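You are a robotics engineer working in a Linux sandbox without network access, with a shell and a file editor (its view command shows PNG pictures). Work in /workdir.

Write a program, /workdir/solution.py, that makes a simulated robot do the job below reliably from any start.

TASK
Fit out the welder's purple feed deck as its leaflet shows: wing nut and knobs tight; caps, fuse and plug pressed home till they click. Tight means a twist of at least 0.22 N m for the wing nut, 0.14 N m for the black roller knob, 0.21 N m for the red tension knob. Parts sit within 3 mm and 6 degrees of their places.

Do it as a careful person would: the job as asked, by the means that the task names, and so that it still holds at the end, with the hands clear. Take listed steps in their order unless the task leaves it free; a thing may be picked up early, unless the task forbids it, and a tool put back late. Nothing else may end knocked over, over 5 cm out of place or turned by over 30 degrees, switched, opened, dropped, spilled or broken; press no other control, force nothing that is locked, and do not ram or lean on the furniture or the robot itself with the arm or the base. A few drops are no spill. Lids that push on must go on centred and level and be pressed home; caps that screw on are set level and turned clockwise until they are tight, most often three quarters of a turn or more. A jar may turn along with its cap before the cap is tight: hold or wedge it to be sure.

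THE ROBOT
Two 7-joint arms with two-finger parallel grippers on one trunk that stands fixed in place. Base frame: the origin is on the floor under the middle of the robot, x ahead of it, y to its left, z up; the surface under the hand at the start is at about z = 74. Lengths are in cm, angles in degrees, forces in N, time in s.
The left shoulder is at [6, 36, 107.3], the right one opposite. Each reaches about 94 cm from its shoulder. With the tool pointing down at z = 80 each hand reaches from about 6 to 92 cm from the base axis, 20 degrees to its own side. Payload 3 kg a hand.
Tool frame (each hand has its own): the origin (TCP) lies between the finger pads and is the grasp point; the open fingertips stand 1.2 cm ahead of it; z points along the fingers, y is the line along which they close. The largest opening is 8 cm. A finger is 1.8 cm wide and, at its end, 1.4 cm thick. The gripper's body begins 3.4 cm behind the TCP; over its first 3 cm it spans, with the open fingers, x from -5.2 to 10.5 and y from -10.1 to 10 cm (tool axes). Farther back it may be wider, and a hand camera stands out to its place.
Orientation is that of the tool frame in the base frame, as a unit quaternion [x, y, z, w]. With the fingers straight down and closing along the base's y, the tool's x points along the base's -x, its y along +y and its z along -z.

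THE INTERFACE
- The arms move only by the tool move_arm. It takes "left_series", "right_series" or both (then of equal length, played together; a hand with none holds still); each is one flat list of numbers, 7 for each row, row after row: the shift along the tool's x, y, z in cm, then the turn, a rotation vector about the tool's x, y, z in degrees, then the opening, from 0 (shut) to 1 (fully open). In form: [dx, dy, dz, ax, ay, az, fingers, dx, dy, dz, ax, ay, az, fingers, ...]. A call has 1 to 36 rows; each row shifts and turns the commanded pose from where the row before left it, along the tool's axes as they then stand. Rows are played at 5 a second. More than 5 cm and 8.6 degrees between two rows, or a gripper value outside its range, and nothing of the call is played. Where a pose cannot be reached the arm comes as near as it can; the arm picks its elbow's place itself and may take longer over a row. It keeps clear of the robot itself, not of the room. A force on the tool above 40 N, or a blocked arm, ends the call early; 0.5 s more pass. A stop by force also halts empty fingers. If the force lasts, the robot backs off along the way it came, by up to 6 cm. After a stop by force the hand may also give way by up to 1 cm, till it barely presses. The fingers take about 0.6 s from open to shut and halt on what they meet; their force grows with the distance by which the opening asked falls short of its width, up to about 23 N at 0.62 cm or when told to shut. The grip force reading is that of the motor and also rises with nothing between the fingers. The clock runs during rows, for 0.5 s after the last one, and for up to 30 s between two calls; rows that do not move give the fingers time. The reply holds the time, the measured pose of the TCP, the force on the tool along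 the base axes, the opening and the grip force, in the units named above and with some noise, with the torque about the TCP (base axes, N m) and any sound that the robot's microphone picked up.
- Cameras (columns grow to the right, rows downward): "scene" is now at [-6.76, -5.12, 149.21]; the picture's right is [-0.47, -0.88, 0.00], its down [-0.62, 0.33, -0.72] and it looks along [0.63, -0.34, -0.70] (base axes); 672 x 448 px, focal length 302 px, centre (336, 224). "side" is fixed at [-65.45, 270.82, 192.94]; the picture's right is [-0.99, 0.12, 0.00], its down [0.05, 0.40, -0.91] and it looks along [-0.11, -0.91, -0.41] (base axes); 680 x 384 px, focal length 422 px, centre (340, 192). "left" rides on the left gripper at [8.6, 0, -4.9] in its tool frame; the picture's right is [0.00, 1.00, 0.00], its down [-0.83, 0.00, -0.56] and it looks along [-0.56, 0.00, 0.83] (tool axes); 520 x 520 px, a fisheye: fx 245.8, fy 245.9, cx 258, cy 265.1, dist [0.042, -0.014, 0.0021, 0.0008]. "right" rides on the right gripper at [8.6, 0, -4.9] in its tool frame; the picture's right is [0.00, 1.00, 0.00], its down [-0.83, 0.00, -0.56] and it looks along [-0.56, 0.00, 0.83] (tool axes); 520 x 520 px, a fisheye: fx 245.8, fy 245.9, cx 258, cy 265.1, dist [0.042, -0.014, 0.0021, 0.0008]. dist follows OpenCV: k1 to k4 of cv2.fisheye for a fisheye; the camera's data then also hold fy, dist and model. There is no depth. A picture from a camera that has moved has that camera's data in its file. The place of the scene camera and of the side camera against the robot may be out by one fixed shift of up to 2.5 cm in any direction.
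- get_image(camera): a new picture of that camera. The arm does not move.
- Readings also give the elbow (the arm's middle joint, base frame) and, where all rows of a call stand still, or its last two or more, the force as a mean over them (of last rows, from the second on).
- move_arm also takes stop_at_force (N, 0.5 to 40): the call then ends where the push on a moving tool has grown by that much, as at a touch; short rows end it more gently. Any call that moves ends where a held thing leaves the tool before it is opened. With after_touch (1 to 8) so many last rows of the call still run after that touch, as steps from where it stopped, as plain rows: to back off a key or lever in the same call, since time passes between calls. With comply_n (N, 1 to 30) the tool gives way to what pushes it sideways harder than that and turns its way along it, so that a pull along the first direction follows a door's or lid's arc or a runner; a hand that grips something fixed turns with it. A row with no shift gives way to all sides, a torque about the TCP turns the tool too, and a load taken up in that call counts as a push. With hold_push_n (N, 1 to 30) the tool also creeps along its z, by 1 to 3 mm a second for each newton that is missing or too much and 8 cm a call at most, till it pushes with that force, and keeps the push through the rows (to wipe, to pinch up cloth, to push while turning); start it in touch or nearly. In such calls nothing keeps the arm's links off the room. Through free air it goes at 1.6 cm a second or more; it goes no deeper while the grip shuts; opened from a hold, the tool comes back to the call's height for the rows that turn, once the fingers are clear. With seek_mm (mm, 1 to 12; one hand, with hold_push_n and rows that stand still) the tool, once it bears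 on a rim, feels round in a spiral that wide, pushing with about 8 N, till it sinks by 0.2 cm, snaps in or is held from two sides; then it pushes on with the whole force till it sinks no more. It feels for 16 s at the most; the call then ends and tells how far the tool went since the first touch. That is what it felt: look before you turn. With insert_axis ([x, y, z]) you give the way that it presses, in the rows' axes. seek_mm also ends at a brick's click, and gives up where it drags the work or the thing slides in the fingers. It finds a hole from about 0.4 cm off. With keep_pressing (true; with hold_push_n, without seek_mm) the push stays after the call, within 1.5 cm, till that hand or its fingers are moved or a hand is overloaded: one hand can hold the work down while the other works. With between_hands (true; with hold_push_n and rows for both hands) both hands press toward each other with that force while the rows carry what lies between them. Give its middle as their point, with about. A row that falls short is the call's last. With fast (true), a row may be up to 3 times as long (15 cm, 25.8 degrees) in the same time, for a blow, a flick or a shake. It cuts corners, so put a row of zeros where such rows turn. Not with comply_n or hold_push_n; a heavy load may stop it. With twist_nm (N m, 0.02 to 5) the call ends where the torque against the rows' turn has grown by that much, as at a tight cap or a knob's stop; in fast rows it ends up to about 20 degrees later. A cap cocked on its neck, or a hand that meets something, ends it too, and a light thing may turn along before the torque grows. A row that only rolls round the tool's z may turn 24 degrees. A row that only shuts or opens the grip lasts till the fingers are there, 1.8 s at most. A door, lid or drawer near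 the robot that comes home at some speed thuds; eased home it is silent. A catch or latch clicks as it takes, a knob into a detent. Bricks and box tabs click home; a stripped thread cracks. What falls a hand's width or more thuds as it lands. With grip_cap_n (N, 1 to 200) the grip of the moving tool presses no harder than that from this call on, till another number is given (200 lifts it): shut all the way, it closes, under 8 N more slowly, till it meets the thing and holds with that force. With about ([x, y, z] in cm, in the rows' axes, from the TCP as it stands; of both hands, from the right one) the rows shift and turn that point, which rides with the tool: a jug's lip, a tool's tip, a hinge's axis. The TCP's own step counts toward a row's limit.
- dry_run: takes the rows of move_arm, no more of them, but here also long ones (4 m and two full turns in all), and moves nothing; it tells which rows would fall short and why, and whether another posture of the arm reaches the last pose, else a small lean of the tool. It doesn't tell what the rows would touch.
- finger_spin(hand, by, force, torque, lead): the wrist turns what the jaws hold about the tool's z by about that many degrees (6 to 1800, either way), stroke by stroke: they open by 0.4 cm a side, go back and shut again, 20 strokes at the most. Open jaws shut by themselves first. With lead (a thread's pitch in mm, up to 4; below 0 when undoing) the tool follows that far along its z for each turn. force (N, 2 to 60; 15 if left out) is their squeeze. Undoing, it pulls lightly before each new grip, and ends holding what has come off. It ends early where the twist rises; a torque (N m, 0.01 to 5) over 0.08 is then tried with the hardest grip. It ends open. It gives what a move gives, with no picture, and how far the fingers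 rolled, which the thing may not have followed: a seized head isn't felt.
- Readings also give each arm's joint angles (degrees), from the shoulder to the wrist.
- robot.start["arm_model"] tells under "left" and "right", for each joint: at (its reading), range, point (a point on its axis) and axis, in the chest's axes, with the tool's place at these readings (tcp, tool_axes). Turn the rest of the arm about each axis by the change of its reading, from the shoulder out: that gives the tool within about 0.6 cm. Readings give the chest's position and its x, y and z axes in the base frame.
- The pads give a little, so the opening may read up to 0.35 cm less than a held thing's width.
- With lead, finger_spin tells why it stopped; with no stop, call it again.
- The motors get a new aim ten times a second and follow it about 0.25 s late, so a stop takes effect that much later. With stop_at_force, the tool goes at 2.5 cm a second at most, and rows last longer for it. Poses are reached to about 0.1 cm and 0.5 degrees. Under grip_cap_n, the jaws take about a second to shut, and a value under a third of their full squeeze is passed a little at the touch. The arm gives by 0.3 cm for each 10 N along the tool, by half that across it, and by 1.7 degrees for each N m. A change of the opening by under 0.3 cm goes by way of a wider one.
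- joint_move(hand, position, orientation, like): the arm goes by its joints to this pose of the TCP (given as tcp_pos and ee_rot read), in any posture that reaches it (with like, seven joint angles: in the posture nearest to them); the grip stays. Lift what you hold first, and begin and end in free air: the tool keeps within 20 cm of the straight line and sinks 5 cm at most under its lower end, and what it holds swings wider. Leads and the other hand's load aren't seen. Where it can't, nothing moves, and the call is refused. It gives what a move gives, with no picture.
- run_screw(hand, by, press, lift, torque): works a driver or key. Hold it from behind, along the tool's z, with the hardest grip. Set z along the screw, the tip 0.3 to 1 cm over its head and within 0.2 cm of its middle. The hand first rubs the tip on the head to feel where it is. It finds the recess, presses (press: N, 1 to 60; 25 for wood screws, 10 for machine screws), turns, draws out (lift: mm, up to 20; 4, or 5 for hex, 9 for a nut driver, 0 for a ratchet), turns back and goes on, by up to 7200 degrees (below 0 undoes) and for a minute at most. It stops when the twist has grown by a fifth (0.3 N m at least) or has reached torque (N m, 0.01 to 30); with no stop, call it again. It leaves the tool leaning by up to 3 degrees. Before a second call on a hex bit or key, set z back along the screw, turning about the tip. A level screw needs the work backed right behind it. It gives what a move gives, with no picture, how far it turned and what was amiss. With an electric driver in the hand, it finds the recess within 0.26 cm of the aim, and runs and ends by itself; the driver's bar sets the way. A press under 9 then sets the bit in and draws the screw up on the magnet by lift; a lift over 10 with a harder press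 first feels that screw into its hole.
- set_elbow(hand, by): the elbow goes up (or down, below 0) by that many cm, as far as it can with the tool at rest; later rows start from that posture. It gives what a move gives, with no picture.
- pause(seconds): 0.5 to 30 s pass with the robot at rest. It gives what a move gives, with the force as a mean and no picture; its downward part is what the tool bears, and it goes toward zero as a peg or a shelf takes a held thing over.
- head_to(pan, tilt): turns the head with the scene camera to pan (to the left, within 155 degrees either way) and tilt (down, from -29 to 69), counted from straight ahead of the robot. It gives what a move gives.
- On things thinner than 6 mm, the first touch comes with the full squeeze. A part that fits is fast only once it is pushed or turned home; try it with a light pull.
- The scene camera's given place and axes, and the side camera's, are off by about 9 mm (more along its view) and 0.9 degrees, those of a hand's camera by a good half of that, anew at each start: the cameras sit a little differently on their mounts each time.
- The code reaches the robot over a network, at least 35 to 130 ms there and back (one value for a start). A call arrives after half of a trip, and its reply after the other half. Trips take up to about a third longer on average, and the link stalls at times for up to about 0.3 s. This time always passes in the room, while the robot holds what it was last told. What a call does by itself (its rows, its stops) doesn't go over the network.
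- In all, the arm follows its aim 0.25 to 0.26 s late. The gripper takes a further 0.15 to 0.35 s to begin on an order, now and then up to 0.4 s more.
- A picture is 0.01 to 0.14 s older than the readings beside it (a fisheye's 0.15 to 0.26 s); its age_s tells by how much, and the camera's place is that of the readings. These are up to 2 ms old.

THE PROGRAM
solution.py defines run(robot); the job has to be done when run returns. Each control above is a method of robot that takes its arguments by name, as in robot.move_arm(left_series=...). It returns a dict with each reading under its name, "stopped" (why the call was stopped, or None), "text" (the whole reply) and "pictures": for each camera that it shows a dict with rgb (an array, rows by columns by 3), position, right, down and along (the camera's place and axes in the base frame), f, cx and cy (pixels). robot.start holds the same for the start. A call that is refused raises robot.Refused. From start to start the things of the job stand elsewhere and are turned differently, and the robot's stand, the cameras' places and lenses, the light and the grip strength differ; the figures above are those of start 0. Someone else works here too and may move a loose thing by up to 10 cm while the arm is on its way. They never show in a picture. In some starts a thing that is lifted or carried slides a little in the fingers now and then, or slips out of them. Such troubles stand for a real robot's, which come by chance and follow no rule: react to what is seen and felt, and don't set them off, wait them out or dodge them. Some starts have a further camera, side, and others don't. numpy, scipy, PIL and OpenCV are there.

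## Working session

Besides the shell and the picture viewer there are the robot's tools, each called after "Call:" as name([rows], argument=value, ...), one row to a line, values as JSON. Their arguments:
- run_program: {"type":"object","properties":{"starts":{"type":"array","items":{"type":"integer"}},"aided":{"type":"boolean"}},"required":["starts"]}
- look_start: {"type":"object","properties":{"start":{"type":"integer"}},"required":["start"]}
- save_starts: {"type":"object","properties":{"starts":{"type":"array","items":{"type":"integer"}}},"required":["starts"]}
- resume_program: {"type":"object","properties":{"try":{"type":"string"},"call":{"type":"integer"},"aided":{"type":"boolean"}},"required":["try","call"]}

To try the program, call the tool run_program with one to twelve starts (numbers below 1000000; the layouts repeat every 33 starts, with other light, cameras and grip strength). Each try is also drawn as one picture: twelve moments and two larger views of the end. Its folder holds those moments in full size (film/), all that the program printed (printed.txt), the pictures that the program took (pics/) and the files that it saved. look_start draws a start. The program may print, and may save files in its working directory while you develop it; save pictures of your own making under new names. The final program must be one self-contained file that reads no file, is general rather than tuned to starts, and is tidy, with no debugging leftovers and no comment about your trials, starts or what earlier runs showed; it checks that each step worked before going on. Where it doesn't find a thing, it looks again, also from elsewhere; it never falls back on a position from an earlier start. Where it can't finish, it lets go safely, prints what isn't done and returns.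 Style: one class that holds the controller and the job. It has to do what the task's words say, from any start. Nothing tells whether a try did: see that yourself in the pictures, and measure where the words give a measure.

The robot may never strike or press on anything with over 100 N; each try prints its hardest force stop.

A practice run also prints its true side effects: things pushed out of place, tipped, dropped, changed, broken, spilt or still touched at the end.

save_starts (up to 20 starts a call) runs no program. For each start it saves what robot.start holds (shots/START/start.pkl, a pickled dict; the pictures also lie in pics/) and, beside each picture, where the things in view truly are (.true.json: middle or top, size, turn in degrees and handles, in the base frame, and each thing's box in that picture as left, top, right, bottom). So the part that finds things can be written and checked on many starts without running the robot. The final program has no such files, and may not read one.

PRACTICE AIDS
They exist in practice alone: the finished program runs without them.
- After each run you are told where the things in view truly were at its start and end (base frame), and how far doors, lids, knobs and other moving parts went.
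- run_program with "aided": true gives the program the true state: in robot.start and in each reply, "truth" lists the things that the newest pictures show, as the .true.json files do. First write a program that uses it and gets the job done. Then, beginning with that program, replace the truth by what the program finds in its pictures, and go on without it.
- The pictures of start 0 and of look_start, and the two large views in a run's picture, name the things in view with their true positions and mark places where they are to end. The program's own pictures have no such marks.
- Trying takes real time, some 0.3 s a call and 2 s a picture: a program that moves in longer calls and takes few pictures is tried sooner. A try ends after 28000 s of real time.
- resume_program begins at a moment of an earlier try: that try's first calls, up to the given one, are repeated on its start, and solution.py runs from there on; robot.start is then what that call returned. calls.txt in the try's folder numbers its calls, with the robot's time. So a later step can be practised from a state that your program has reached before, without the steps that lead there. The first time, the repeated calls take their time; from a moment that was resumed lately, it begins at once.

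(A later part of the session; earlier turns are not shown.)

```bash
cd /workdir && cat src/45_finding.py src/49_class.py src/55_looking.py
```

```text
# ---- Finding things: by the spots where the pictures differ from the plain surface that should be there. ----

CELL = 0.25
SURE, LIKELY = 0.7, 0.5


def make_chart(views, centre, length, width, floors, covers):
    """Lays the pictures out on the table and on the floors (solid, pose) that stand on it."""
    points = ground_grid(centre, length, width, CELL)
    surfaces = np.zeros(points.shape[:2], int)
    for number, (piece, pose) in enumerate(floors, 1):
        normals, offsets = piece["planes"]
        on = (carry(inverse(pose), points) @ normals[:-2].T < offsets[:-2]).all(-1)
        points[on, 2], surfaces[on] = pose[2, 3] + piece["high"], number
    layers = []
    for view in views:
        colours, seen = unwarp(view, points + 0.04 * UP, covers)
        toward = view["camera"][:3, 3] - points
        seen &= toward[..., 2] > 0.4 * np.linalg.norm(toward, axis=-1)
        logs = log_colours(colours)
        layers.append({"view": view, "odd": oddness(logs, seen, surfaces), "hue": logs[..., 1:] - view["balance"][0]})
    return {"points": points, "corner": centre @ shift(-length / 2, -width / 2), "layers": layers}


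def oddness(logs, seen, surfaces):
    """How unlike its surroundings on the same surface each spot is, from 0 to 1; NaN out of sight."""
    rest = np.zeros_like(logs)
    for surface in np.unique(surfaces[seen]):
        on = seen & (surfaces == surface)
        rest[on] = logs[on] - np.median(logs[on], 0)
    rest[..., 0] -= (cv2.medianBlur(np.clip(128 + 100 * rest[..., 0], 0, 255).astype(np.uint8), 41) - np.float32(128)) / 100
    light = np.maximum(rest[..., 0] / 0.5, -rest[..., 0] / 1.3)
    odd = np.sqrt(light ** 2 + (rest[..., 1] ** 2 + rest[..., 2] ** 2) / (0.17 + 3.5 * np.exp(-logs[..., 0])) ** 2)
    return np.where(seen, np.clip(1.6 * odd - 0.6, 0, 1), np.nan).astype(np.float32)


def likeness(hues, hue):
    return np.exp(-0.5 * np.sum((hues - hue) ** 2, -1) / (0.08 + 0.18 * np.linalg.norm(hue)) ** 2)


def chart_slice(chart, height, hue=None):
    """For each picture, how odd (and of that hue) it is at that height over each spot of the chart."""
    slices = []
    for layer in chart["layers"]:
        x, y, z = carry(inverse(chart["corner"]), layer["view"]["camera"][:3, 3])
        scale = z / max(z - height, 1.0)
        image = layer["odd"] if hue is None else layer["odd"] * likeness(layer["hue"], hue).astype(np.float32)
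        slices.append(cv2.warpAffine(image, np.array([[scale, 0, y / CELL * (1 - scale)], [0, scale, x / CELL * (1 - scale)]]),
                                     image.shape[::-1], flags=cv2.WARP_INVERSE_MAP, borderValue=np.nan))
    return np.array(slices)


def footprint(solids, pose):
    """A filter that tells how much more of something there is under the thing than round it."""
    half = int(max(np.abs(carry(pose, piece["corners"])[:, :2]).max() for piece in solids) / CELL) + 5
    inside = np.zeros((2 * half + 1, 2 * half + 1), np.uint8)
    for piece in solids:
        corners = np.round(16 * (carry(pose, piece["corners"])[:, 1::-1] / CELL + half)).astype(np.int32)
        cv2.fillConvexPoly(inside, cv2.convexHull(corners), 1, shift=4)
    away = ndimage.distance_transform_edt(inside == 0)
    around = (away > 1.5) & (away < 4.5)
    return (inside / inside.sum() - 0.6 * around / around.sum()).astype(np.float32)


def likely_places(chart, spec, rest, everywhere=False):
    """The spots where the part may lie in that resting pose: how likely each is, and the poses that it may have there."""
    seen = np.nan_to_num(known_mean(chart_slice(chart, carry(rest, spec["middle"])[2], spec["hue"]), 0))
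    period = spec["period"] if tilt_of(rest) % 179 < 1 else 360
    poses = [turn(z=yaw) @ rest for yaw in np.arange(0, period or 1, 10 if spec["radius"] > 4 else 15)]
    solids = spec["solids"][min(spec["tinted"]):]
    maps = np.array([cv2.filter2D(np.float32(seen), -1, footprint(solids, pose)) for pose in poses])
    best, places = maps.max(0), []
    peaks = (best == ndimage.maximum_filter(best, 9)) & (best > 0.1)
    peaks[4::6, 4::6] |= everywhere
    for row, column in np.argwhere(peaks):
        place, scores = shift(*chart["points"][row, column]) @ turn(z=yaw_of(chart["corner"])), maps[:, row, column]
        least = -1 if everywhere else 0.7 * scores.max()
        places.append((max(scores.max(), 0.0), [place @ pose for pose, score in zip(poses, scores) if score > least]))
    return places


def grain(view):
    """The strength and direction of the picture's edges, as products of its slopes."""
    if "grain" not in view:
        dx, dy = (cv2.Sobel(np.sqrt(view["soft"]), -1, *order, scale=0.125) for order in ((1, 0), (0, 1)))
        view["grain"] = cv2.GaussianBlur(np.dstack([(dx * dx).sum(2), (dx * dy).sum(2), (dy * dy).sum(2)]), (0, 0), 0.5)
    return view["grain"]


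def edge_scores(solids, pose, offsets, views, covers, power=1.0):
    """For each offset of the thing, how well its edges run along those of the pictures; 1 at best.
    A power under 1 also rewards their number."""
    total, count = np.zeros(len(offsets)), 10
    for view in views:
        _, pixels, along = drawn_edges(view, solids, pose, covers)
        if len(pixels):
            middle = carry(pose, solids[0]["middle"])
            moves = np.subtract(*(project(view["lens"], view["camera"], point) for point in (middle + offsets, middle)))
            xx, xy, yy = np.moveaxis(sample(grain(view), pixels + moves[:, None]), -1, 0)
            lengthwise = xx * along[:, 0] ** 2 + 2 * xy * along[:, 0] * along[:, 1] + yy * along[:, 1] ** 2
            lengthwise, across = np.sqrt(np.abs([lengthwise, xx + yy - lengthwise]))
            total += ((across - lengthwise) / (across + lengthwise + 0.3)).sum(1)
            count += len(pixels)
    return total / count ** power


def inner_points(piece, pose):
    arms = piece["corners"] - piece["middle"]
    return carry(pose, piece["middle"] + arms * np.maximum(1 - 0.23 / arms.max(0), 0))


def hue_share(spec, pose, views, covers):
    """How much of the part's place in the pictures has its hue."""
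    found = [np.zeros(1)]
    for view, index in itertools.product(views, spec["tinted"]):
        colours, seen = unwarp(view, inner_points(spec["solids"][index], pose), covers)
        found.append(likeness(log_colours(colours[seen])[:, 1:] - view["balance"][0], spec["hue"]))
    return np.concatenate(found).mean()


def agreement(spec, pose, views, covers):
    """Less than 1 if one of the pictures does not bear out that a thing has this pose, or if they show little of it."""
    points = np.vstack([inner_points(piece, pose) for piece in spec["solids"]])
    worst = min((edge_scores(spec["solids"], pose, np.zeros((1, 3)), [view], covers)[0] for view in views), default=0.0)
    shown = max((in_sight(view, points, covers).mean() for view in views), default=0.0)
    return np.prod(np.clip([0.3 + 4 * worst, shown / 0.7], 0, 1))


def nearest_views(views, point, covers, count=5):
    return sorted((view for view in views if in_sight(view, point[None], covers)[0]),
                  key=lambda view: np.linalg.norm(view["camera"][:3, 3] - point))[:count]


def locate(solids, poses, reach, views, covers):
    """The pose, within reach of one of those given, in which a resting thing fits the pictures best;
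    and the share of its edges that match."""
    turns = len(poses) > 1
    for reach in (reach, 0.2):
        offsets = ground_grid(np.eye(4), 2 * reach, 2 * reach, min(0.2, reach / 2)).reshape(-1, 3)
        scores = np.array([edge_scores(solids, pose, offsets, views, covers, power=0.6) for pose in poses])
        index, place = np.unravel_index(scores.argmax(), scores.shape)
        pose = shift(*offsets[place]) @ poses[index]
        middle = carry(pose, solids[0]["middle"])
        poses = [turn_at(middle, z=yaw) @ pose for yaw in ((-5, 0, 5) if turns else (0,))]
    return fit_edges(solids, pose, views, [0.3, 0.3, 0, 0, 0, 8 * turns], (4, 3, 2, 1.5), covers, axes=shift(*middle))


def locate_leaning(spec, pose, views, covers):
    """The same for a part that may lean on something, about where it would rest at the pose."""
    middle, floor = carry(pose, spec["middle"]), carry(pose, spec["corners"])[:, 2].min()
    offsets = np.array(list(itertools.product(np.arange(-0.9, 1, 0.3), np.arange(-0.9, 1, 0.3), (-0.6, -0.3, 0, 0.3, 0.6))))
    starts = []
    for tip in itertools.chain(circle(12)[::4], circle(26)[::2], circle(42)[::2]):
        start = turn_at(middle, *tip) @ pose
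        start = shift(z=floor - carry(start, spec["corners"])[:, 2].min()) @ start
        scores = edge_scores(spec["solids"], start, offsets, views, covers)
        starts.append((scores.max(), shift(*offsets[scores.argmax()]) @ start))
    fits = [fit_edges(spec["solids"], start, views, [0.3, 0.3, 0.3, 8, 8, 8], (8, 5, 3, 2, 1.5), covers,
                      axes=shift(*carry(start, spec["middle"]))) for _, start in sorted(starts, key=lambda start: -start[0])[:3]]
    return max(fits, key=lambda fit: fit[1])


def clutter(chart, known):
    """Yields blocks, in the frame of the chart's corner, round whatever stands on it apart from the known things
    (solids, pose). Small things are taken to be as tall as the parts, large ones as the deck."""
    odd = np.nan_to_num(known_mean(np.array([layer["odd"] for layer in chart["layers"]]), 0, least=2))
    under = np.zeros(odd.shape, np.uint8)
    for solids, pose in known:
        for piece in solids:
            corners = carry(inverse(chart["corner"]) @ pose, piece["corners"])[:, 1::-1]
            cv2.fillConvexPoly(under, cv2.convexHull(np.round(corners / CELL).astype(np.int32)), 1)
    free = ndimage.distance_transform_edt(under == 0) * CELL > 1.0
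    labels, _ = ndimage.label(ndimage.binary_opening(ndimage.binary_closing(odd > 0.35, iterations=2) & free, iterations=2))
    for label in range(1, labels.max() + 1):
        cells = np.argwhere(labels == label)
        if len(cells) * CELL ** 2 > 30:
            tiles = cells // int(10 / CELL) @ [100, 1]
            pieces, height = [cells[tiles == tile] for tile in np.unique(tiles)], 6.0
        else:
            pieces, height = [cells[odd[tuple(cells.T)] > 0.75]], 3.6
        for piece in pieces:
            if len(piece) > 12:
                (x, y), (length, width), angle = cv2.minAreaRect(np.float32(piece * CELL))
                yield solid(rectangle(length + CELL, width + CELL), 0, height, frame=shift(x, y) @ turn(z=angle), drawn="")


class Trouble(Exception):
    """A step did not work as planned."""


class Failure(Exception):
    """The job cannot go on."""


class FeedDeckFitter:
    """Controls the two arms and fits out the feed deck."""

    def __init__(self, robot):
        self.robot = robot
        self.state = robot.start
        chest = shift(*self.state["chest position"])
        chest[:3, :3] = Rotation.from_matrix(np.transpose(self.state["chest axes"])).as_matrix()
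        self.chain = {hand: read_chain(self.state["arm_model"][hand], chest, SIDE[hand]) for hand in HANDS}
        self.offset = {hand: np.zeros(3) for hand in HANDS}
        self.aim = {hand: self.pose(hand) for hand in HANDS}
        self.opening = dict.fromkeys(HANDS, FULL_OPENING)
        self.mount = {hand: np.zeros(6) for hand in HANDS}
        self.held = dict.fromkeys(HANDS)
        self.things = {}
        self.last_seen = {}
        self.laid = {}
        self.mounted = []
        self.spurned = []
        self.heard = []
        self.bumps = 0
        self.balance = dict.fromkeys(HANDS)
        self.parked = set()
        self.resting = {}
        for hand in HANDS:
            self.note_rest(hand)

    # ---- Looking ----

    def look(self, hand):
        self.play(hand, [], rest=1)
        picture = self.robot.get_image(camera=hand)["pictures"][hand]
        view = make_view(picture, self.pose(hand), self.width(hand), self.mount[hand], self.offset[hand])
        view["balance"] = self.balance[hand]
        self.note(view=view, hand=hand)  #dev
        return view

    def vague(self):
        """The things whose true shapes are not known."""
        return [name for name in self.things if name.startswith(("unseen", "clutter"))]

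    def covers(self, point, but=(), reach=25.0):
        """The things near a point, which may hide it."""
        but = (*but, "table", "side wall", "back wall", *self.vague())
        return [(thing["solids"], thing["pose"]) for name, thing in self.things.items()
                if name not in but and np.linalg.norm(np.clip(point, thing["low"], thing["high"]) - point) < reach]

    def look_at(self, hand, point, distance, steep=90.0, unlike=()):
        """A picture of a point, as nearly as may be that steep; None if the hand finds no place for one.
        It keeps away from the places of the pictures in unlike."""
        seen_at = CAMERA + distance * unit([-0.2, 0, 1])
        covers = [([piece for piece in solids if clearance([piece], pose, point[None])[0] > 0.3], pose)
                  for solids, pose in self.covers(point)]
        options = []
        for turned, lean in itertools.product(range(0, 360, 30), range(-48, 49, 12)):
            tool = facing(point, seen_at, turned, lean)
            eye = carry(tool, CAMERA)
            toward = unit(eye - point)
            cost = abs(np.degrees(np.arcsin(toward[2])) - steep) + abs(wrap(turned)) / 6 + sum(
                100 * max(0.0, 0.6 - np.linalg.norm(toward - unit(view["camera"][:3, 3] - point))) for view in unlike)
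            reach = np.linalg.norm(wrist_reach(self.chain[hand], tool))
            if 30 < reach < REACH:
                options.append((cost + 2 * max(0.0, abs(reach - 56) - 16), tool, eye))
        for _, tool, eye in sorted(options, key=lambda option: option[0])[:70]:
            if self.room(hand, tool) > 1.5 and not any(hidden(*cover, eye, point[None])[0] for cover in covers) \
                    and not self.has_failed(tool) and self.go(hand, tool):
                return self.look(hand)
        return None

    # ---- Getting to know the table ----

    def find_deck(self):
        """Places the deck roughly. Returns a first picture from each hand."""
        views = {hand: self.look(hand) for hand in HANDS}
        self.things.clear()
        self.add_thing("table", [solid(rectangle(110, 300), -5, 0, drawn="")], shift(75, 0, TABLE))
        self.add_thing("unseen", [solid(rectangle(110, 300), 0, 17, drawn="")], shift(75, 0, TABLE))
        for position in (None, (45, 15, 112), (55, 25, 108), (38, 30, 112)):
            if position is not None:
                for hand in HANDS:
                    if self.go(hand, tool_pose(np.multiply(position, [1, SIDE[hand], 1]))):
                        views[hand] = self.look(hand)
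            for view in views.values():
                deck = spot_deck(view)
                if deck is not None:
                    self.add_thing("deck", DECK, deck)
                    return views
        raise Trouble("the feed deck is not to be seen")

    def on_deck(self, *position):
        return self.things["deck"]["pose"] @ shift(*position)

    def map_room(self, views, margin):
        """Notes the leaflets behind the deck and the walls at the table's edges; with a margin, only roughly."""
        deck, leaflets = self.on_deck(), []
        for index, (pose, score) in enumerate(spot_leaflets(views, deck)):
            self.things.pop(f"leaflet {index}", None)
            if score > 0.45:
                if not margin:
                    pose = fit_edges(LEAFLET, pose, views, [1, 1, 0, 0, 0, 2], (6, 4, 3, 2), [(DECK, deck)])[0]
                self.add_thing(f"leaflet {index}", LEAFLET, pose @ shift(-margin))
                leaflets.append((LEAFLET, pose))
            self.note("leaflet", pose[:2, 3] - deck[:2, 3], yaw_of(pose), score)  #dev
        walls = [("side wall", deck @ turn(z=-90) @ shift(20, -5), 50), ("back wall", deck @ shift(25, -30), 14)]
        for name, start, breadth in walls[:1 if margin else 2]:
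            edge = table_edge(views, start, breadth, leaflets)
            self.note(name, edge)  #dev
            if edge is not None:
                self.add_thing(name, WALL, start @ shift(edge + 0.5 - margin))

    def calibrate(self, hand, views, shots):
        """Fits the camera's seat on the hand to pictures of the deck from all sides. The right hand's pictures
        place the deck; the left arm's readings are then shifted to agree with them."""
        deck, share = self.on_deck(), 0.0
        for shot in (None, *shots):
            if shot is not None:
                place, yaw, lean = shot
                tool = self.on_deck() @ tool_pose(place, yaw, lean)
                inward = unit((self.chain[hand]["points"][0] - tool[:3, 3]) * [1, 1, 0])
                if not any(self.go(hand, shift(*(back * inward + 0.4 * back * UP)) @ tool) for back in range(0, 21, 4)):
                    continue
                views.append(self.look(hand))
            reaches = (14, 10, 6, 4, 3, 2) if len(views) < 4 else (6, 4, 3, 2, 1.5)
            start, spread = (deck, [1.5, 1.5, 0.02, 0, 0, 2]) if hand == "right" else (self.on_deck(), [0.1, 0.1, 0.02, 0, 0, 0])
            deck, share = fit_edges(DECK, shift(*start[:2, 3], TABLE) @ turn(z=yaw_of(start)), views, spread, reaches,
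                                    mount=self.mount[hand])
            if hand == "right":
                self.add_thing("deck", DECK, deck)
            self.note("mount", hand, self.mount[hand], deck[:3, 3], yaw_of(deck), share)  #dev
        if share < 0.55 or len(views) < 4:
            raise Trouble(f"the {hand} camera's pictures do not fit the deck")
        correction = (self.on_deck() - deck)[:3, 3]
        self.offset[hand] = self.offset[hand] + correction
        self.aim[hand] = shift(*correction) @ self.aim[hand]
        for view in views:
            view["camera"] = shift(*correction) @ view["camera"]
        self.balance[hand] = balance(views, self.on_deck())
        for view in views:
            view["balance"] = self.balance[hand]

    def survey(self):
        """Calibrates both cameras and takes pictures of the whole work place."""
        first = self.find_deck()
        for view in first.values():
            view["balance"] = balance([view], self.on_deck())
        self.map_room(list(first.values()), margin=2.0)
        self.add_thing("unseen", [solid(rectangle(110, 300), 0, 10.6, drawn="")], shift(75, 0, TABLE))
        views = []
        for hand, shots, spots in (
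                ("right", [((0, 0, 19), 0, 20), *(((-1, -6, 14), yaw, 0) for yaw in (-90, 0, 90, 180))],
                 [(-21, 0), (-20, -25), (2, -27), (23, -27), (15, -9), (15, 7)]),
                ("left", [((0, 6, 19), yaw, 0) for yaw in (40, -45, -135, 140)] + [((0, 5, 18), -20, 30)],
                 [(-20, 24), (-4, 27), (15, 26)])):
            taken = [first[hand]]
            self.calibrate(hand, taken, shots)
            for spot in spots:
                taken.append(self.look_at(hand, self.on_deck(*spot, 0.5)[:3, 3], 23))
            views += [view for view in taken if view is not None]
        self.map_room(views, margin=0.0)
        return views
```

```bash
cd /workdir && cat src/57_searching.py src/60_handling.py
```

```text
    # ---- Finding the parts ----

    def chart(self, views, centre, length, width):
        """A chart of the table round a point, with the level tops of the deck, the cradle and the fitted spool."""
        floors = [(DECK[index], self.on_deck()) for index in (0, 2, 3)]
        if "cradle" in self.things:
            floors += [(piece, self.things["cradle"]["pose"]) for piece in CRADLE[:2]]
        if "spool" in self.mounted:
            floors.append((PARTS["spool"]["solids"][2], self.on_deck() @ PARTS["spool"]["seat"]))
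        centre = shift(*centre[:2], TABLE) @ turn(z=yaw_of(self.on_deck()))
        return make_chart(views, centre, length, width, floors, self.covers(centre[:3, 3], reach=length))

    def is_taken(self, spec, pose):
        """Whether a thing at this pose would be inside a known one, or off the table."""
        points = np.vstack([inner_points(spec["solids"][0], pose), carry(pose, [piece["middle"] for piece in spec["solids"]])])
        return self.slack(np.c_[points, np.zeros(len(points))], ["cradle", *self.vague()]) < -0.25 \
            or (inverse(self.on_deck()) @ pose)[0, 3] < TABLE_FRONT

    def sightings(self, chart, spec, places, wary=False, leaning=False):
        """Yields, for each place on the chart, the pose that a thing has if it is there, with its merit and a rank."""
        for score, poses in sorted(places, key=lambda place: -place[0]):
            if all(self.is_taken(spec, pose) for pose in poses):
                continue
            middle = carry(poses[0], spec["middle"])
            covers = self.covers(middle)
            views = nearest_views([layer["view"] for layer in chart["layers"]], middle, covers)
            if leaning:
                pose, share = locate_leaning(spec, poses[0], views, covers)
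            else:
                pose, share = locate(spec["solids"], poses, 1.6 if spec["radius"] > 4 else 0.8, views, covers)
            merit = share * min(1.0, hue_share(spec, pose, views, covers) / 0.55) * min(1.0, len(views) / 2)
            merit *= (not self.is_taken(spec, pose)) * (agreement(spec, pose, views, covers) if wary else 1.0)
            edges = sum(len(drawn_edges(view, spec["solids"], pose, covers)[0]) for view in views)
            self.note("   sight", (inverse(self.on_deck()) @ pose)[:3, 3], round(tilt_of(pose)), share, merit, score, edges, level=1)  #dev
            yield {"pose": pose, "merit": merit, "score": score, "rank": merit + 0.25 * score + 0.2 * np.log(edges + 1)}

    def sight(self, chart, spec, rests, count=16):
        """The pose on the chart that a thing most likely has, and its merit."""
        best = None, 0.0
        places = [place for rest in rests for place in likely_places(chart, spec, rest)]
        for sighting in itertools.islice(self.sightings(chart, spec, places), count):
            if sighting["merit"] > best[1]:
                best = sighting["pose"], sighting["merit"]
            if best[1] > SURE:
                break
        return best

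    def note_part(self, name, pose):
        """Notes where a part rests. Of the spool's two faces, the one toward the robot is to go up."""
        if name == "spool" and pose[0, 2] > 0.1:
            pose = pose @ shift(z=PARTS[name]["height"]) @ turn(y=180)
        self.add_thing(name, PARTS[name]["solids"], pose)

    def find_cradle(self, views):
        """Places the cradle in which the spool stands."""
        middle = carry(self.things["spool"]["pose"], PARTS["spool"]["middle"])
        axis, covers = self.things["spool"]["pose"][:3, 2], self.covers(middle)
        poses = [shift(*middle[:2], TABLE) @ turn(z=np.degrees(np.arctan2(axis[1], axis[0])) + side + yaw) @ shift(-2.9, 0.4)
                 for side in (0, 180) for yaw in (-3, 0, 3)]
        pose, share = locate(CRADLE, poses, 1.4, nearest_views(views, middle + 5.5 * UP, covers, 8), covers)
        self.note("cradle", (inverse(self.on_deck()) @ pose)[:3, 3], yaw_of(pose) - yaw_of(self.on_deck()), share)  #dev
        if share > 0.4:
            self.add_thing("cradle", CRADLE, pose)

    def find_parts(self, views):
        """Places the parts that the pictures show, the plainest first, and notes all else as clutter."""
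        chart = self.chart(views, self.on_deck(2, 5)[:3, 3], 80, 94)
        missing = sorted(PARTS, key=lambda name: (name != "spool", -PARTS[name]["radius"] - 9 * np.linalg.norm(PARTS[name]["hue"])))
        for least in (SURE, LIKELY):
            for name in list(missing):
                rest = resting_poses(PARTS[name])[name == "spool"]
                heights = [CRADLE[0]["high"]] if name == "spool" else [0.0, CRADLE[1]["high"]][:1 + ("washer" in name)]
                pose, merit = self.sight(chart, PARTS[name], [shift(z=height) @ rest for height in heights])
                self.note("FOUND", name, merit, pose is not None and self.true_miss(name, pose))  #dev
                if merit > least or merit > LIKELY and np.linalg.norm(PARTS[name]["hue"]) > 0.3:
                    self.note_part(name, pose)
                    missing.remove(name)
                    if name == "spool":
                        self.find_cradle(views)
                elif pose is not None:
                    self.last_seen[name] = carry(pose, PARTS[name]["middle"])
        pose, merit = self.sight(chart, HOLDER, [np.eye(4)], count=4)
        self.note("holder", merit, pose is not None and (inverse(self.on_deck()) @ pose)[:3, 3])  #dev
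        if merit > LIKELY:
            self.add_thing("holder", HOLDER["solids"], pose)
        del self.things["unseen"]
        chart = self.chart(views, self.on_deck(2, 5)[:3, 3], 80, 94)
        known = [(thing["solids"], thing["pose"]) for name, thing in self.things.items() if name != "table"]
        for number, block in enumerate(clutter(chart, known)):
            self.add_thing(f"clutter {number}", [block], chart["corner"])

    def look_round(self, point, distance, count):
        """Pictures of a point from several sides."""
        views = []
        for hand in sorted(HANDS, key=lambda hand: hand == ("left" if (inverse(self.on_deck()) @ [*point, 1])[1] < 20 else "right")):
            while len(views) < count:
                view = self.look_at(hand, point, distance, steep=65 if views else 85, unlike=views)
                if view is None:
                    break
                views.append(view)
        return views

    def search(self, name):
        """Looks for a part where it was last seen and then all over the table, in any pose.
        If it is nowhere to be made out for sure, the best guess has to do."""
        self.checkpoint("lost " + name + str(self.robot.count))  #dev
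        last, guess = self.last_seen.get(name, self.on_deck(-12)[:3, 3]), (None, 0.35)
        steps = [(self.search_round, last, 0), (self.search_post, (self.on_deck() @ PARTS[name]["seat"])[:3, 3], -2),
                 (self.search_plates, self.on_deck(-1.5, -7.5, 6)[:3, 3], 18),
                 *((self.search_round, self.on_deck(x, y)[:3, 3], 0) for x in (-22, 0, 18) for y in (-28, -8, 10, 28))]
        for step, spot, _ in sorted(steps, key=lambda step: np.hypot(*(step[1] - last)[:2]) + step[2]):
            guess = max(guess, step(name, spot), key=lambda sighting: sighting[1])
            self.laid.pop(name, None)
            if guess[1] > LIKELY:
                break
        if guess[0] is None:
            raise Failure(f"the {name} is not to be found")
        self.note_part(name, guess[0])

    def best_sighting(self, name, views, place, size, everywhere=False):
        """The most likely pose of a part that lies anyhow within a square round the place; and its merit."""
        spec, rests = PARTS[name], resting_poses(PARTS[name])
        if name == "spool":
            rests.append(shift(z=CRADLE[0]["high"]) @ rests[1])
        chart, laid = self.chart(views, place, size, size), self.laid.get(name, np.zeros(3))
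        places = [(score, [pose for pose in poses if pose[:3, 2] @ laid > -0.3])
                  for rest in rests for score, poses in likely_places(chart, spec, rest, everywhere)]
        found = list(itertools.islice(self.sightings(chart, spec, places, wary=True), None if everywhere else 20))
        best = max(found, key=lambda sighting: sighting["rank"], default={"pose": None, "merit": 0.0})
        if best["merit"] < 0.62:
            plainest = sorted(found, key=lambda sighting: -sighting["merit"] - sighting["score"])[:3]
            least = max(0.35 + 0.25 * (size < 20), best["merit"] + 0.12)
            for sighting in self.sightings(chart, spec, [(0, [seen["pose"]]) for seen in plainest], wary=True, leaning=True):
                if sighting["merit"] > max(least, best["merit"]):
                    best = sighting
        return best["pose"], best["merit"]

    def search_round(self, name, spot, first=(19, 44, False)):
        """Looks for a part within a hand's length of a spot, and more closely at what may be it.
        Returns its pose and that pose's merit."""
        spec, pose, merit = PARTS[name], None, 0.0
        place = self.chart([], spot, 0, 0)["points"][0, 0] + UP
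        for distance, size, everywhere in (first, (13, 14, False), (13, 14, False)):
            views = self.look_round(place, distance + spec["radius"], 2 + (size < 20))
            if not views:
                return pose, merit
            pose, merit = self.best_sighting(name, views, place, size, everywhere)
            self.note("SEARCH", name, place - self.on_deck()[:3, 3], distance, merit, pose is not None and (round(tilt_of(pose)), self.true_miss(name, pose)), self.true(name))  #dev
            if merit < 0.25:
                break
            near, plain = np.linalg.norm(carry(pose, spec["middle"]) - place) < 3, tilt_of(pose) < 10 and merit > SURE
            if near and (size < 20 or plain) or everywhere and merit > LIKELY:
                return pose, merit
            place = carry(pose, spec["middle"])
        return None, 0.0

    def search_plates(self, name, spot):
        """The same for the deck's black plates, against which a dark part shows by its edges alone."""
        return self.search_round(name, spot, first=(14, 14, True))

    def search_post(self, name, spot):
        """The same for the part's own post or socket."""
        spec, seat = PARTS[name], self.on_deck() @ PARTS[name]["seat"]
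        views = self.look_round(spot + spec["height"] * UP, 13 + spec["radius"], 3)
        height, merit = self.height_on_post(name, seat, views)
        self.note("POST", name, height, merit, self.true(name))  #dev
        return shift(z=height) @ seat, merit * (merit > LIKELY)

    def above_seat(self, name):
        """How far above its seat a part is known to sit; infinite if it is not on its post."""
        seat = self.on_deck() @ PARTS[name]["seat"]
        off = carry(self.things[name]["pose"], PARTS[name]["middle"]) - carry(seat, PARTS[name]["middle"])
        return off[2] if np.hypot(*off[:2]) < 0.3 and off[2] > -0.2 else np.inf

    def height_on_post(self, name, seat, views):
        """How far above its seat the pictures show a part, and how well it fits there."""
        spec, covers = PARTS[name], self.covers(seat[:3, 3], but=(name,))
        yaws = np.arange(0, spec["period"] or 1, 10) if spec["fixing"] == "screw" else [0]
        options = [(shift(z=height) @ seat @ turn(z=yaw)) for height in np.arange(0, spec["travel"] + 0.5, 0.1) for yaw in yaws]
        pose = max(options, key=lambda pose: edge_scores(spec["solids"], pose, np.zeros((1, 3)), views, covers)[0])
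        pose, share = fit_edges(spec["solids"], pose, views, [0.04, 0.04, 0.04, 0, 0, 3], (3, 2, 1.5), covers)
        return pose[2, 3] - seat[2, 3], share * min(1.0, hue_share(spec, pose, views, covers) / 0.55)

    # ---- Choosing how to hold a part ----

    def load(self, hand):
        """Points, in the tool's frame, of what the hand holds."""
        if self.held[hand] is None:
            return None
        points = carry(self.held[hand]["seat"], PARTS[self.held[hand]["name"]]["corners"])
        return np.c_[points, np.full(len(points), 0.05)]

    def in_reach(self, hand, pose):
        return next(self.postures(hand, pose), None) is not None

    def grasp_options(self, name, ranges):
        """Ways to take the part where it stands, the plainest first. With a skew or roll the fingers turn it as they shut."""
        spec, pose = PARTS[name], self.things[name]["pose"]
        step, leans, asides, skews, rolls = ranges
        floor, options = self.things[name]["low"][2] + 0.08, {}
        for (rank, hold), spin in itertools.product(enumerate(spec["grips"]), np.arange(0, 360, spec["period"] or step)):
            frame = pose @ turn(z=spin) @ hold["frame"]
            slope = np.degrees(np.arcsin(np.clip(frame[2, 1], -1, 1)))
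            if abs(slope) > 25 or name == "spool" and frame[2, 0] < 0.85:
                continue
            middle, deep, brim = frame[:3, 3], frame[2, 3] - 0.7, min(frame[2, 3] + 0.1, self.things[name]["high"][2] - 0.55)
            levelled = turn_at(middle, *slope * unit(np.cross(UP, frame[:3, 1]))) @ pose
            for tips, flip, lean, aside, skew, roll in itertools.product(
                    {deep, max(deep, floor)}, (-90, 90), leans, asides, skews if hold["length"] else (0,), rolls):
                yaw, (slant, askew, aslope) = yaw_of(frame @ turn(z=90)) + flip, np.radians(np.abs([lean, skew, roll]))
                height = tips + FINGERTIP * np.cos(slant) + 0.9 * np.sin(slant) - middle[2]
                within = tool_pose((aside, 0, height), 0, lean)
                tool = shift(*middle) @ turn(z=yaw + skew) @ turn(x=roll) @ within
                span = hold["width"] * np.cos(askew) + hold["length"] * np.sin(askew) + 2.0 * np.sin(aslope + np.radians(abs(slope)))
                raised = bool(roll) * max(0.0, floor - tips + (span / 2 + 1.7) * np.sin(aslope))
                if roll and tips + raised + hold["width"] / 2 * np.sin(aslope) > brim:
                    continue
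                options.setdefault((*np.round(tool[:3].ravel(), 2), rank), {
                    "name": name, "tool": shift(z=raised) @ tool,
                    "seat": inverse(shift(*middle) @ turn(z=yaw) @ within) @ levelled, "width": hold["width"], "span": span,
                    "away": UP, "lean": lean, "turns": bool(skew or roll or abs(slope) > 5), "plain": not (lean or aside or skew or roll or rank),
                    "cost": abs(lean) + 3 * (lean > 0) + 14 * abs(aside) + 2 * abs(skew) + 3 * abs(roll) + 2 * abs(slope) + abs(wrap(yaw)) / 30
                    + 25 * min(rank, 3) * (spec["period"] != 90) + 15 * (tips > deep + 0.2) + 40 * (1 - frame[2, 0]) * (name == "spool")})
        return sorted(options.values(), key=lambda option: option["cost"])

    def core_grasps(self):
        """Ways to pinch the spool where it lies flat: aslant under its upper flange, on the wire short of its middle."""
        pose = self.things["spool"]["pose"]
        frame = pose @ shift(*PARTS["spool"]["middle"]) @ turn(x=180 * (pose[2, 2] < 0))
        options = []
        for lean, yaw in itertools.product((-50, -45), range(0, 360, 10)):
            tool = frame @ turn(z=yaw) @ facing((1.5, 0, 0.3), (0.9, 0, FINGERTIP), 0, lean)
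            options.append({"name": "spool", "tool": tool, "seat": inverse(tool) @ pose, "width": 7.8, "span": FULL_OPENING - 0.3,
                            "away": -tool[:3, 2], "lean": lean, "turns": True,
                            "cost": 50 * abs(tool[2, 1]) + abs(lean + 50) + abs(wrap(split_turn(tool)[1])) / 30})
        return options

    def can_take(self, hand, grasp):
        """Whether the hand gets round the part and away with it; notes the opening that it needs."""
        tool, part_itself = grasp["tool"], (grasp["name"],)
        if self.held[hand] or too_far(self.chain[hand], tool) or self.has_failed(tool):
            return False
        way = [shift(*distance * grasp["away"]) @ tool for distance in (0, 1, 2.5, HOVER)]
        for spare, need in ((1.2, 0.4), (0.6, 0.15)):
            grasp["opening"], grasp["tight"] = min(grasp["span"] + spare, FULL_OPENING), need < 0.4
            if all(self.hand_slack(shift(z=need) @ pose, grasp["opening"], part_itself) >= need and
                   self.hand_slack(pose, grasp["opening"]) >= 0 for pose in way):
                return self.hand_slack(tool, grasp["span"] + 0.3, part_itself if grasp["turns"] else ()) >= 0 \
                    and self.in_reach(hand, tool) and self.in_reach(hand, way[-1])
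        return False

    def seatings(self, hand, grasp, need=0.06):
        """Yields ways to bring the held part to its place, the lowest and roomiest first: its pose on the deck,
        the tool's pose, and how far above that the fingers have to let go."""
        spec, screwed = PARTS[grasp["name"]], PARTS[grasp["name"]]["fixing"] == "screw"
        level = grasp["name"] == "spool"
        opening, backs = (FULL_OPENING, (0, WITHDRAWAL / 2, WITHDRAWAL)) if level else (grasp["width"] + 0.5, (0,))
        found = []
        for yaw, over in itertools.product(range(0, 360, 15 if screwed else spec["period"] or 15),
                                           (np.eye(4), shift(z=spec["height"]) @ turn(y=180))[:1 + spec["two_sided"]]):
            place = spec["seat"] @ turn(z=yaw) @ over
            tool = self.on_deck() @ place @ inverse(grasp["seat"])
            if tool[2, 2] > (0.1 if level else -0.99 if screwed else -0.4) or too_far(self.chain[hand], tool):
                continue
            short, room = spec["travel"] + 0.4, 0.0
            for lower in np.r_[np.arange(spec["travel"] + 0.2, 0.05, -0.25), 0.0]:
                slack = min(self.hand_slack(shift(z=lower) @ tool @ shift(z=-back), opening, (grasp["name"],)) for back in backs)
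                if slack < need + 0.2 * level:
                    break
                short, room = lower, slack
            if short <= (0 if screwed else spec["travel"] - 0.5):
                found.append({"place": place, "tool": tool, "short": short, "cost": 4 * short - 3 * min(room, 0.6)
                              + abs(wrap(split_turn(tool)[1] - 10 - screwed * STROKE / 2)) / 60})
        for seating in sorted(found, key=lambda seating: seating["cost"]):
            if self.in_reach(hand, shift(z=seating["short"]) @ seating["tool"]):
                yield seating

    def righting(self, grasp):
        """The tool's pose over the origin that sets the held part down as upright as the table allows,
        and the tilt that is left."""
        spec, points = PARTS[grasp["name"]], hand_points(grasp["width"] + 0.7)
        best = None, 180.0
        for lean in sorted(grasp["lean"] + np.arange(-120, 121, 2.5), key=abs):
            tool = tool_pose((0, 0, 0), 0, lean)
            pose = tool @ grasp["seat"]
            if abs(lean) < 65 and off_upright(spec, pose) < best[1] - 1:
                tool = shift(*-pose[:2, 3], -carry(pose, spec["corners"])[:, 2].min()) @ tool
                if (carry(tool, points[:, :3])[:, 2] > points[:, 3] - 0.01).all():
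                    best = tool, off_upright(spec, pose)
        return best

    def direct_grasp(self, name):
        """The best grasp from which the part goes straight onto the deck; None if there is none."""
        spec, best, tried = PARTS[name], None, {}
        for grasp, hand in itertools.product(self.grasp_options(name, GRASP_RANGES[0]), HANDS):
            cost = grasp["cost"] + 40 * (hand == "left") * (name != "spool")
            key = hand, *np.round(grasp["seat"][:3, 0 if spec["period"] else 2:], 1).ravel()
            if best and cost > best["cost"] or len(tried) > (15 if best else 70) or tried.get(key, True) is None \
                    or spec["fixing"] == "screw" and not grasp["plain"] or not self.can_take(hand, grasp):
                continue
            if key not in tried:
                tried[key] = next((seating["short"] for seating in self.seatings(hand, grasp)), None)
            if tried[key] is not None:
                cost += 8 * grasp["tight"] + 10 * min(tried[key], 1.0) + tried[key]
                if best is None or cost < best["cost"]:
                    best = dict(grasp, hand=hand, cost=cost)
        return best

    def any_grasp(self, name):
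        """A grasp that gets the part away from where it is, and rights it as far as may be; or None."""
        tilt = off_upright(PARTS[name], self.things[name]["pose"])
        for ranges in GRASP_RANGES:
            options = self.core_grasps() if name == "spool" and tilt > 45 else self.grasp_options(name, ranges)
            if tilt > 10:
                options.sort(key=lambda grasp: grasp["cost"] + 3 * self.righting(grasp)[1])
            for grasp, hand in itertools.product(options, HANDS):
                if self.can_take(hand, grasp):
                    return dict(grasp, hand=hand)
        return None
```

```bash
cd /workdir && cat src/65_fitting.py src/80_job.py
```

```text
    # ---- Taking and setting down ----

    def held_pose(self, hand):
        return self.pose(hand) @ self.held[hand]["seat"]

    def refit(self, name, views, spread=0.4):
        """Corrects the place of a resting part by pictures of it. Returns the share of its edges that match."""
        spec, pose = PARTS[name], self.things[name]["pose"]
        middle = carry(pose, spec["middle"])
        turns = 8 * bool(spec["period"] or 10 < tilt_of(pose) < 170)
        pose, share = fit_edges(spec["solids"], pose, views, [spread, spread, 0, 0, 0, turns], (8, 5, 3, 2, 1.5),
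                                self.covers(middle, but=(name,)), axes=shift(*middle))
        self.note("refit", name, (inverse(self.on_deck()) @ pose)[:3, 3], "moved", gap(pose, self.things[name]["pose"])[0], "yaw", yaw_of(pose), "share", share, "miss", self.true_miss(name, pose))  #dev
        self.add_thing(name, spec["solids"], pose)
        return share

    def close_in(self, hand, name, opening, away, path):
        """Takes the hand to a little away from the start of a path at a part, and has a close look at the part.
        Returns that start, corrected by what is seen."""
        expected = self.things[name]["pose"]
        self.set_fingers(hand, opening)
        if not self.go(hand, shift(*HOVER * away) @ path[0], path):
            self.spurned.append(path[0])
            raise Trouble(f"the {hand} hand finds no way to the {name}")
        if self.refit(name, [self.look(hand)]) < 0.45:
            self.lose(name)
            raise Trouble(f"the {name} is not where it was")
        tool = self.things[name]["pose"] @ inverse(expected) @ path[0]
        if self.hand_slack(tool, opening) < -0.1:
            raise Trouble(f"the {name} has to be reached in another way")
        self.settle(hand, shift(*HOVER * away) @ tool, within=0.08)
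        return tool

    def take(self, grasp):
        """Picks a part up."""
        hand, name, away = grasp["hand"], grasp["name"], grasp["away"]
        lift = LIFT + max(0.0, PARTS[name]["travel"] - self.above_seat(name))
        self.note("TAKE", name, hand, "lean", grasp["lean"], "yaw", split_turn(grasp["tool"])[1], "opening", grasp["opening"], "turns", grasp["turns"])  #dev
        tool = self.close_in(hand, name, grasp["opening"], away, [grasp["tool"]])
        touched = self.move_by(hand, -HOVER * away, step=0.25, stop_at_force=4)
        short = (self.pose(hand) - tool)[:3, 3] @ away
        if short > 0.35:
            self.tell(hand, "blocked")  #dev
            self.spurned.append(grasp["tool"])
            self.lose(name)
            raise Trouble(f"the fingers met something on their way round the {name}")
        self.settle(hand, shift(*(short + 0.05) * bool(touched) * away) @ tool, within=0.06)
        missed = (inverse(self.pose(hand)) @ tool)[:3, 3] * [1, 0, 1]
        self.set_fingers(hand, 0.0)
        self.tell(hand, "shut", missed)  #dev
        rest = self.things[name]["pose"]
        self.lose(name)
        if self.width(hand) < 0.3 or abs(self.width(hand) + 0.1 - grasp["width"]) > (1.5 if grasp["turns"] else 0.3):
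            self.set_fingers(hand, grasp["opening"])
            raise Trouble(f"the fingers did not close on the {name}")
        seat = shift(*missed) @ grasp["seat"]
        self.held[hand] = held = dict(grasp, seat=seat, seen=seat, rest=rest, width=self.width(hand) + 0.1)
        held["seen"] = self.seen_in_hand(hand, self.look(hand), [0.3 if grasp["turns"] else 0.05, 0.05, 0.05, 0, 0, 0])[0]
        if gap(held["seen"], seat)[0] > 0.12:
            held["seat"] = held["seen"]
        self.move_by(hand, lift * UP)
        if name == "spool" and off_upright(PARTS[name], rest) > 45:
            self.move_by(hand, 6 * UP)
            self.spy(hand, name)  #dev
            self.go(hand, self.aim[hand] @ turn(y=-90))
            self.spy(hand, name)  #dev

    def seen_in_hand(self, hand, view, spread, slid=0.0):
        """The held part's pose in the tool's frame that fits the picture, and the share of its edges that match.
        The spread counts along level axes, y being the line of the fingers; for a hand on its side, along its own."""
        held, axes = self.held[hand], view["tool"]
        if abs(axes[2, 1]) < 0.7:
            axes = shift(*axes[:3, 3]) @ turn(z=np.degrees(np.arctan2(-axes[0, 1], axes[1, 1])))
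        pose, share = fit_edges(PARTS[held["name"]]["solids"], view["tool"] @ shift(z=slid) @ held["seen"], [view], spread,
                                (10, 6, 4, 3, 2, 1.5), axes=axes)
        seen = inverse(view["tool"]) @ pose
        self.note("hold", held["name"], "moved", seen[:3, 3] - held["seen"][:3, 3], rotation_vector(seen @ inverse(held["seen"])), "share", share, "true-held", self.true_miss(held["name"], view["tool"] @ held["seat"]), level=spread[0] == 0.4)  #dev
        return seen if share > 0.35 else held["seen"], share

    def check_hold(self, hand, view):
        """Notes how the part has slid in the fingers since it was last seen there."""
        held = self.held[hand]
        name = held["name"]
        seen, share = self.seen_in_hand(hand, view, [0.3, 0.1, 0.3, 1, 0, 1] if name == "spool" else [0.01, 0.01, 0.4, 0.2, 0.7, 0])
        if share < 0.45:
            far, merit = max((self.seen_in_hand(hand, view, [0.4, 0.05, 0.4, 0.5, 2, 1], slid)
                              for slid in np.arange(0, 0.7 + 0.4 * PARTS[name]["radius"], 0.6)), key=lambda fit: fit[1])
            if merit > share + 0.25 and gap(far, held["seen"])[0] > 0.62:
                self.note("FAR SLIDE", far[:3, 3] - held["seen"][:3, 3], merit, self.true_miss(name, view["tool"] @ far))  #dev
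                seen = far
        slid, turned = gap(seen, held["seen"])
        if slid > 0.07 or turned > 2 or name in ("spool", "pressure arm"):
            held["seat"], held["seen"] = seen if name == "spool" else seen @ inverse(held["seen"]) @ held["seat"], seen

    def let_go(self, hand, pose):
        """Opens the fingers, notes the part as resting at the pose, and takes the hand away from it."""
        name, level = self.held[hand]["name"], abs(self.aim[hand][2, 2]) < 0.3
        self.held[hand] = None
        self.add_thing(name, PARTS[name]["solids"], pose)
        for _ in range(2):
            self.set_fingers(hand, FULL_OPENING if level else self.width(hand) + 0.6)
            if self.width(hand) < self.opening[hand] + 0.2:
                break
        if level:
            for pose in way_poses(self.aim[hand], self.aim[hand] @ shift(z=-WITHDRAWAL), step=0.3):
                self.play(hand, [pose], rest=2)
        self.move_by(hand, (HOVER + 2 * level) * UP, step=0.7)

    def lose(self, name):
        self.last_seen[name] = carry(self.things.pop(name)["pose"], PARTS[name]["middle"])

    def openness(self, spot, but=None):
        """How far a spot on the table is from the nearest thing, or from the table's edge."""
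        return min((inverse(self.on_deck()) @ [*spot, 1])[0] - TABLE_FRONT,
                   *(clearance(thing["solids"], thing["pose"], spot[None] + 0.4 * UP)[0]
                     for name, thing in self.things.items() if name not in ("table", but)))

    def set_down(self, hand):
        """Puts the held part on a roomy spot in front of the deck, as upright as it will go.
        A spool that stood goes back there, as does a part for which there is no spot."""
        held = self.held[hand]
        name, (tool, tilt) = held["name"], self.righting(held)
        self.note("SET DOWN", name, "tilt", tilt)  #dev
        spec, here = PARTS[name], self.pose(hand)[:3, 3]

        def cost(spot):
            reach = np.hypot(*(spot - self.chain["right"]["points"][0])[:2])
            return 0.05 * np.linalg.norm(spot - here) + 0.25 * abs(reach - 55) - min(self.openness(spot), 9.0 + spec["radius"])

        spots = [self.on_deck(x, y)[:3, 3] for x in range(-28, -12, 3) for y in range(-18, 34, 3)]
        goals = [shift(*spot) @ turn(z=yaw) @ tool for spot in sorted(spots, key=cost)[:30]
                 for yaw in (0, 45, -45, 90, -90, 135, -135, 180) if name != "spool" or off_upright(spec, held["rest"]) > 45]
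        roomy = (goal for goal in goals if self.hand_slack(goal, held["width"] + 1, ("table",), self.load(hand)) > 0.8)
        for goal in itertools.chain(roomy, [held["rest"] @ inverse(held["seat"])]):
            if self.go(hand, shift(z=HOVER) @ goal, [goal]):
                break
        else:
            raise Trouble(f"there is no spot to set the {name} down")
        floor = carry(goal @ held["seat"], spec["corners"])[:, 2].min()
        self.check_hold(hand, self.look(hand))
        self.move_by(hand, (floor + 0.6 - carry(self.held_pose(hand), spec["corners"])[:, 2].min()) * UP, step=0.5)
        self.feel(hand, -1.2 * UP, force=3)
        pose = self.held_pose(hand)
        self.let_go(hand, pose)
        self.lose(name)
        if abs(pose[2, 2]) < 0.5 and not spec["two_sided"]:
            self.laid[name] = pose[:3, 2]

    def sweep(self, name, along, length, behind):
        """How the shut fingertips, or one open one, can take a part farthest along a way, from behind it or on its top; or None."""
        corners = carry(self.things[name]["pose"], PARTS[name]["corners"])
        middle = carry(self.things[name]["pose"], PARTS[name]["middle"])
        floor, top, best = corners[:, 2].min(), corners[:, 2].max(), None
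        for sides, (lean, roll), yaw in itertools.product(((1, -1), (1,), (-1,)), SLANTS, range(0, 360, 90)):
            opening = FULL_OPENING * (len(sides) == 1)
            tool = turn(z=np.degrees(np.arctan2(along[1], along[0])) + yaw) @ turn(x=roll) @ tool_pose((0, 0, 0), 0, lean)
            tips = carry(tool, np.vstack([(FINGER[:, :3] + [0, opening / 2, 0]) * [1, side, 1] for side in sides]))
            tips = tips[tips[:, 2] < tips[:, 2].min() + (top - floor if behind else 0.05)]
            contact = np.r_[tips.mean(0)[:2], tips[:, 2].min()]
            back = ((tips - contact) @ along).max() + ((middle - corners) @ along).max() + 0.4 if behind else 0.3
            tool = shift(*np.r_[middle[:2], (floor if behind else top) + 0.15] - back * along - contact) @ tool
            hands = [hand for hand in HANDS if not too_far(self.chain[hand], tool)]
            if not hands or self.has_failed(tool) \
                    or any(self.hand_slack(shift(z=height) @ tool, opening) < 0.09 for height in (0, 1, 2.5, HOVER, 10)):
                continue
            path = list(itertools.takewhile(
                lambda pose: all(self.hand_slack(shift(z=height) @ pose, opening, [name]) > 0.09 for height in (0, HOVER)),
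                (shift(*step * along) @ tool for step in range(length + 1))))
            for hand in hands:
                for joints in itertools.islice(self.postures(hand, shift(z=HOVER) @ tool), 2):
                    steps = len(self.trace(hand, joints, path)) - 1
                    if steps > (len(best["path"]) if best else 2):
                        best = {"hand": hand, "opening": opening, "path": path[:steps], "behind": behind}
            if best and len(best["path"]) > length:
                break
        return best

    def is_handy(self, name, way):
        """Whether a hand would get round the part if that were shifted by way."""
        thing = self.things[name]
        self.add_thing(name, thing["solids"], shift(*way) @ thing["pose"])
        handy = any(self.can_take(hand, grasp) for grasp in self.grasp_options(name, GRASP_RANGES[0]) for hand in HANDS)
        self.things[name] = thing
        return handy

    def best_sweep(self, name):
        """The sweep that is most likely to get a part out into the open and within reach; None if there is none."""
        corners = carry(self.things[name]["pose"], PARTS[name]["corners"])
        foot = np.r_[corners.mean(0)[:2], corners[:, 2].min()]
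        body = np.c_[corners + 0.1 * UP, np.zeros(len(corners))]
        least = min(0.0, self.slack(body, [name])) - 0.1

        def cost(way):
            reach = min(np.hypot(*(foot + way - self.chain[hand]["points"][0])[:2]) for hand in HANDS)
            return 0.7 * max(0.0, reach - 72) - min(self.openness(foot + way, name), 8.0) + 0.1 * np.linalg.norm(way)

        ways, best = [], None
        for along in np.c_[circle(1.0), np.zeros(24)]:
            free = itertools.takewhile(lambda length: self.slack(placed(shift(*length * along), body), [name]) > least, range(1, 11))
            ways += sorted(((cost(length * along), length, along) for length in free if length > 2), key=lambda way: way[0])[:1]
        for behind, (_, length, along) in itertools.product((True, False), sorted(ways, key=lambda way: way[0])[:12]):
            sweep = self.sweep(name, along, length, behind)
            if sweep and self.is_handy(name, (sweep["path"][-1] - sweep["path"][0])[:3, 3]):
                return sweep
            best = best or sweep
        return best

    def drag(self, name, hand, opening, path, behind):
        """Draws a part that no hand gets round to a better place."""
        way = (path[-1] - path[0])[:3, 3]
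        self.note("DRAG", name, hand, opening, way, behind, *split_turn(path[0]))  #dev
        tool = self.close_in(hand, name, opening, UP, path)
        self.spurned.append(tool)
        self.lose(name)
        self.move_by(hand, (0.5 - HOVER) * UP, step=0.25, stop_at_force=4)
        if self.pose(hand)[2, 3] < tool[2, 3] + 0.7:
            self.settle(hand, shift(z=0.5) @ tool, within=0.08)
            self.feel(hand, -1.0 * UP, force=4)
            self.tell(hand, "touched", self.pose(hand)[2, 3] - tool[2, 3])  #dev
            self.move_by(hand, (0.3 if behind else -0.15) * UP)
            self.move_by(hand, way, step=0.3, stop_at_force=12)
            self.last_seen[name] = self.last_seen[name] + (self.pose(hand) - tool)[:3, 3] * [1, 1, 0]
            self.tell(hand, "dragged", self.pose(hand)[2, 3] - tool[2, 3])  #dev
            self.move_by(hand, -0.3 * behind * unit(way))
        self.move_by(hand, HOVER * UP, step=0.7)

    # ---- The job ----

    def in_the_way(self, name):
        """A grasp for one of the loose parts that keep the hands from this one; None if it is not they that do."""
        loose = {other: self.things.pop(other) for other in PARTS
                 if other in self.things and other not in (name, "spool", *self.mounted)}
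        grasp = self.any_grasp(name)
        self.things.update(loose)
        if grasp is None:
            return None
        hand = placed(grasp["tool"], hand_points(grasp["opening"]))
        room = {other: (clearance(thing["solids"], thing["pose"], hand[:, :3]) - hand[:, 3]).min() for other, thing in loose.items()}
        return next(filter(None, (self.any_grasp(other) for other in sorted(room, key=room.get) if room[other] < 1)), None)

    def fetch(self, name):
        """Gets the part into a hand from which it can go onto the deck, if need be by first moving it,
        or what stands in its way, elsewhere. Returns that hand; None if the part is found on its seat."""
        for _ in range(8):
            if name not in self.things:
                self.search(name)
            if self.above_seat(name) < 0.25 and PARTS[name]["fixing"] != "screw":
                return None
            grasp = self.direct_grasp(name)
            if grasp is not None:
                self.take(grasp)
                return grasp["hand"]
            grasp = self.any_grasp(name) or self.in_the_way(name)
            if grasp is not None:
                self.take(grasp)
                self.set_down(grasp["hand"])
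                self.search(grasp["name"])
                continue
            sweep = self.best_sweep(name)
            if sweep is None:
                self.lose(name)
                self.spurned.clear()
                raise Trouble(f"no hand gets round the {name}")
            self.drag(name, **sweep)
        raise Trouble(f"the {name} cannot be brought upright")

    def fit(self, name):
        spec = PARTS[name]
        hand = self.fetch(name)
        self.heard.clear()
        if hand is None:
            hand = "right"
        elif spec["fixing"] == "screw":
            self.screw(hand, self.insert(hand))
        else:
            self.let_go(hand, self.insert(hand))
        if spec["fixing"] == "click":
            self.press(hand, name)
        self.inspect(hand, name)
        self.mounted.append(name)

    def free_hands(self):
        """Takes the hands up and away from things, and empties them."""
        for hand in HANDS:
            for _ in range(3):
                if self.room(hand, self.aim[hand]) < 1.5:
                    self.move_by(hand, 2 * UP, stop_at_force=10)
            if self.held[hand] is not None:
                self.set_down(hand)

    def persist(self, step, *arguments, attempts=8):
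        """Does a step, and after a trouble begins it anew."""
        self.bumps = 0
        for attempt in range(attempts):
            try:
                if attempt:
                    self.free_hands()
                return step(*arguments)
            except (Trouble, self.robot.Refused) as trouble:
                self.note("TROUBLE", trouble)  #dev
                print(f"Trying again: {trouble}.")
        raise Failure("the troubles do not end")

    def withdraw(self):
        self.free_hands()
        for hand in HANDS:
            self.park(hand)

    def run(self):
        try:
            if "deck" not in self.things:  #dev
                self.find_parts(self.persist(self.survey, attempts=3))  #dedent
                self.checkpoint("surveyed")  #dev
            for name in PARTS:
                if name in self.mounted:  #dev
                    continue  #dev
                self.persist(self.fit, name)
                self.checkpoint(name)  #dev
        except Failure as failure:
            self.note("FAILURE", failure)  #dev
            print(f"Giving up: {failure}.")
        try:
            self.persist(self.withdraw, attempts=3)
        except Failure:
            print("The hands could not be taken to their rest.")
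        left = [name for name in PARTS if name not in self.mounted]
        print("Not done: " + ", ".join(left) + "." if left else "All parts are fitted.")
```

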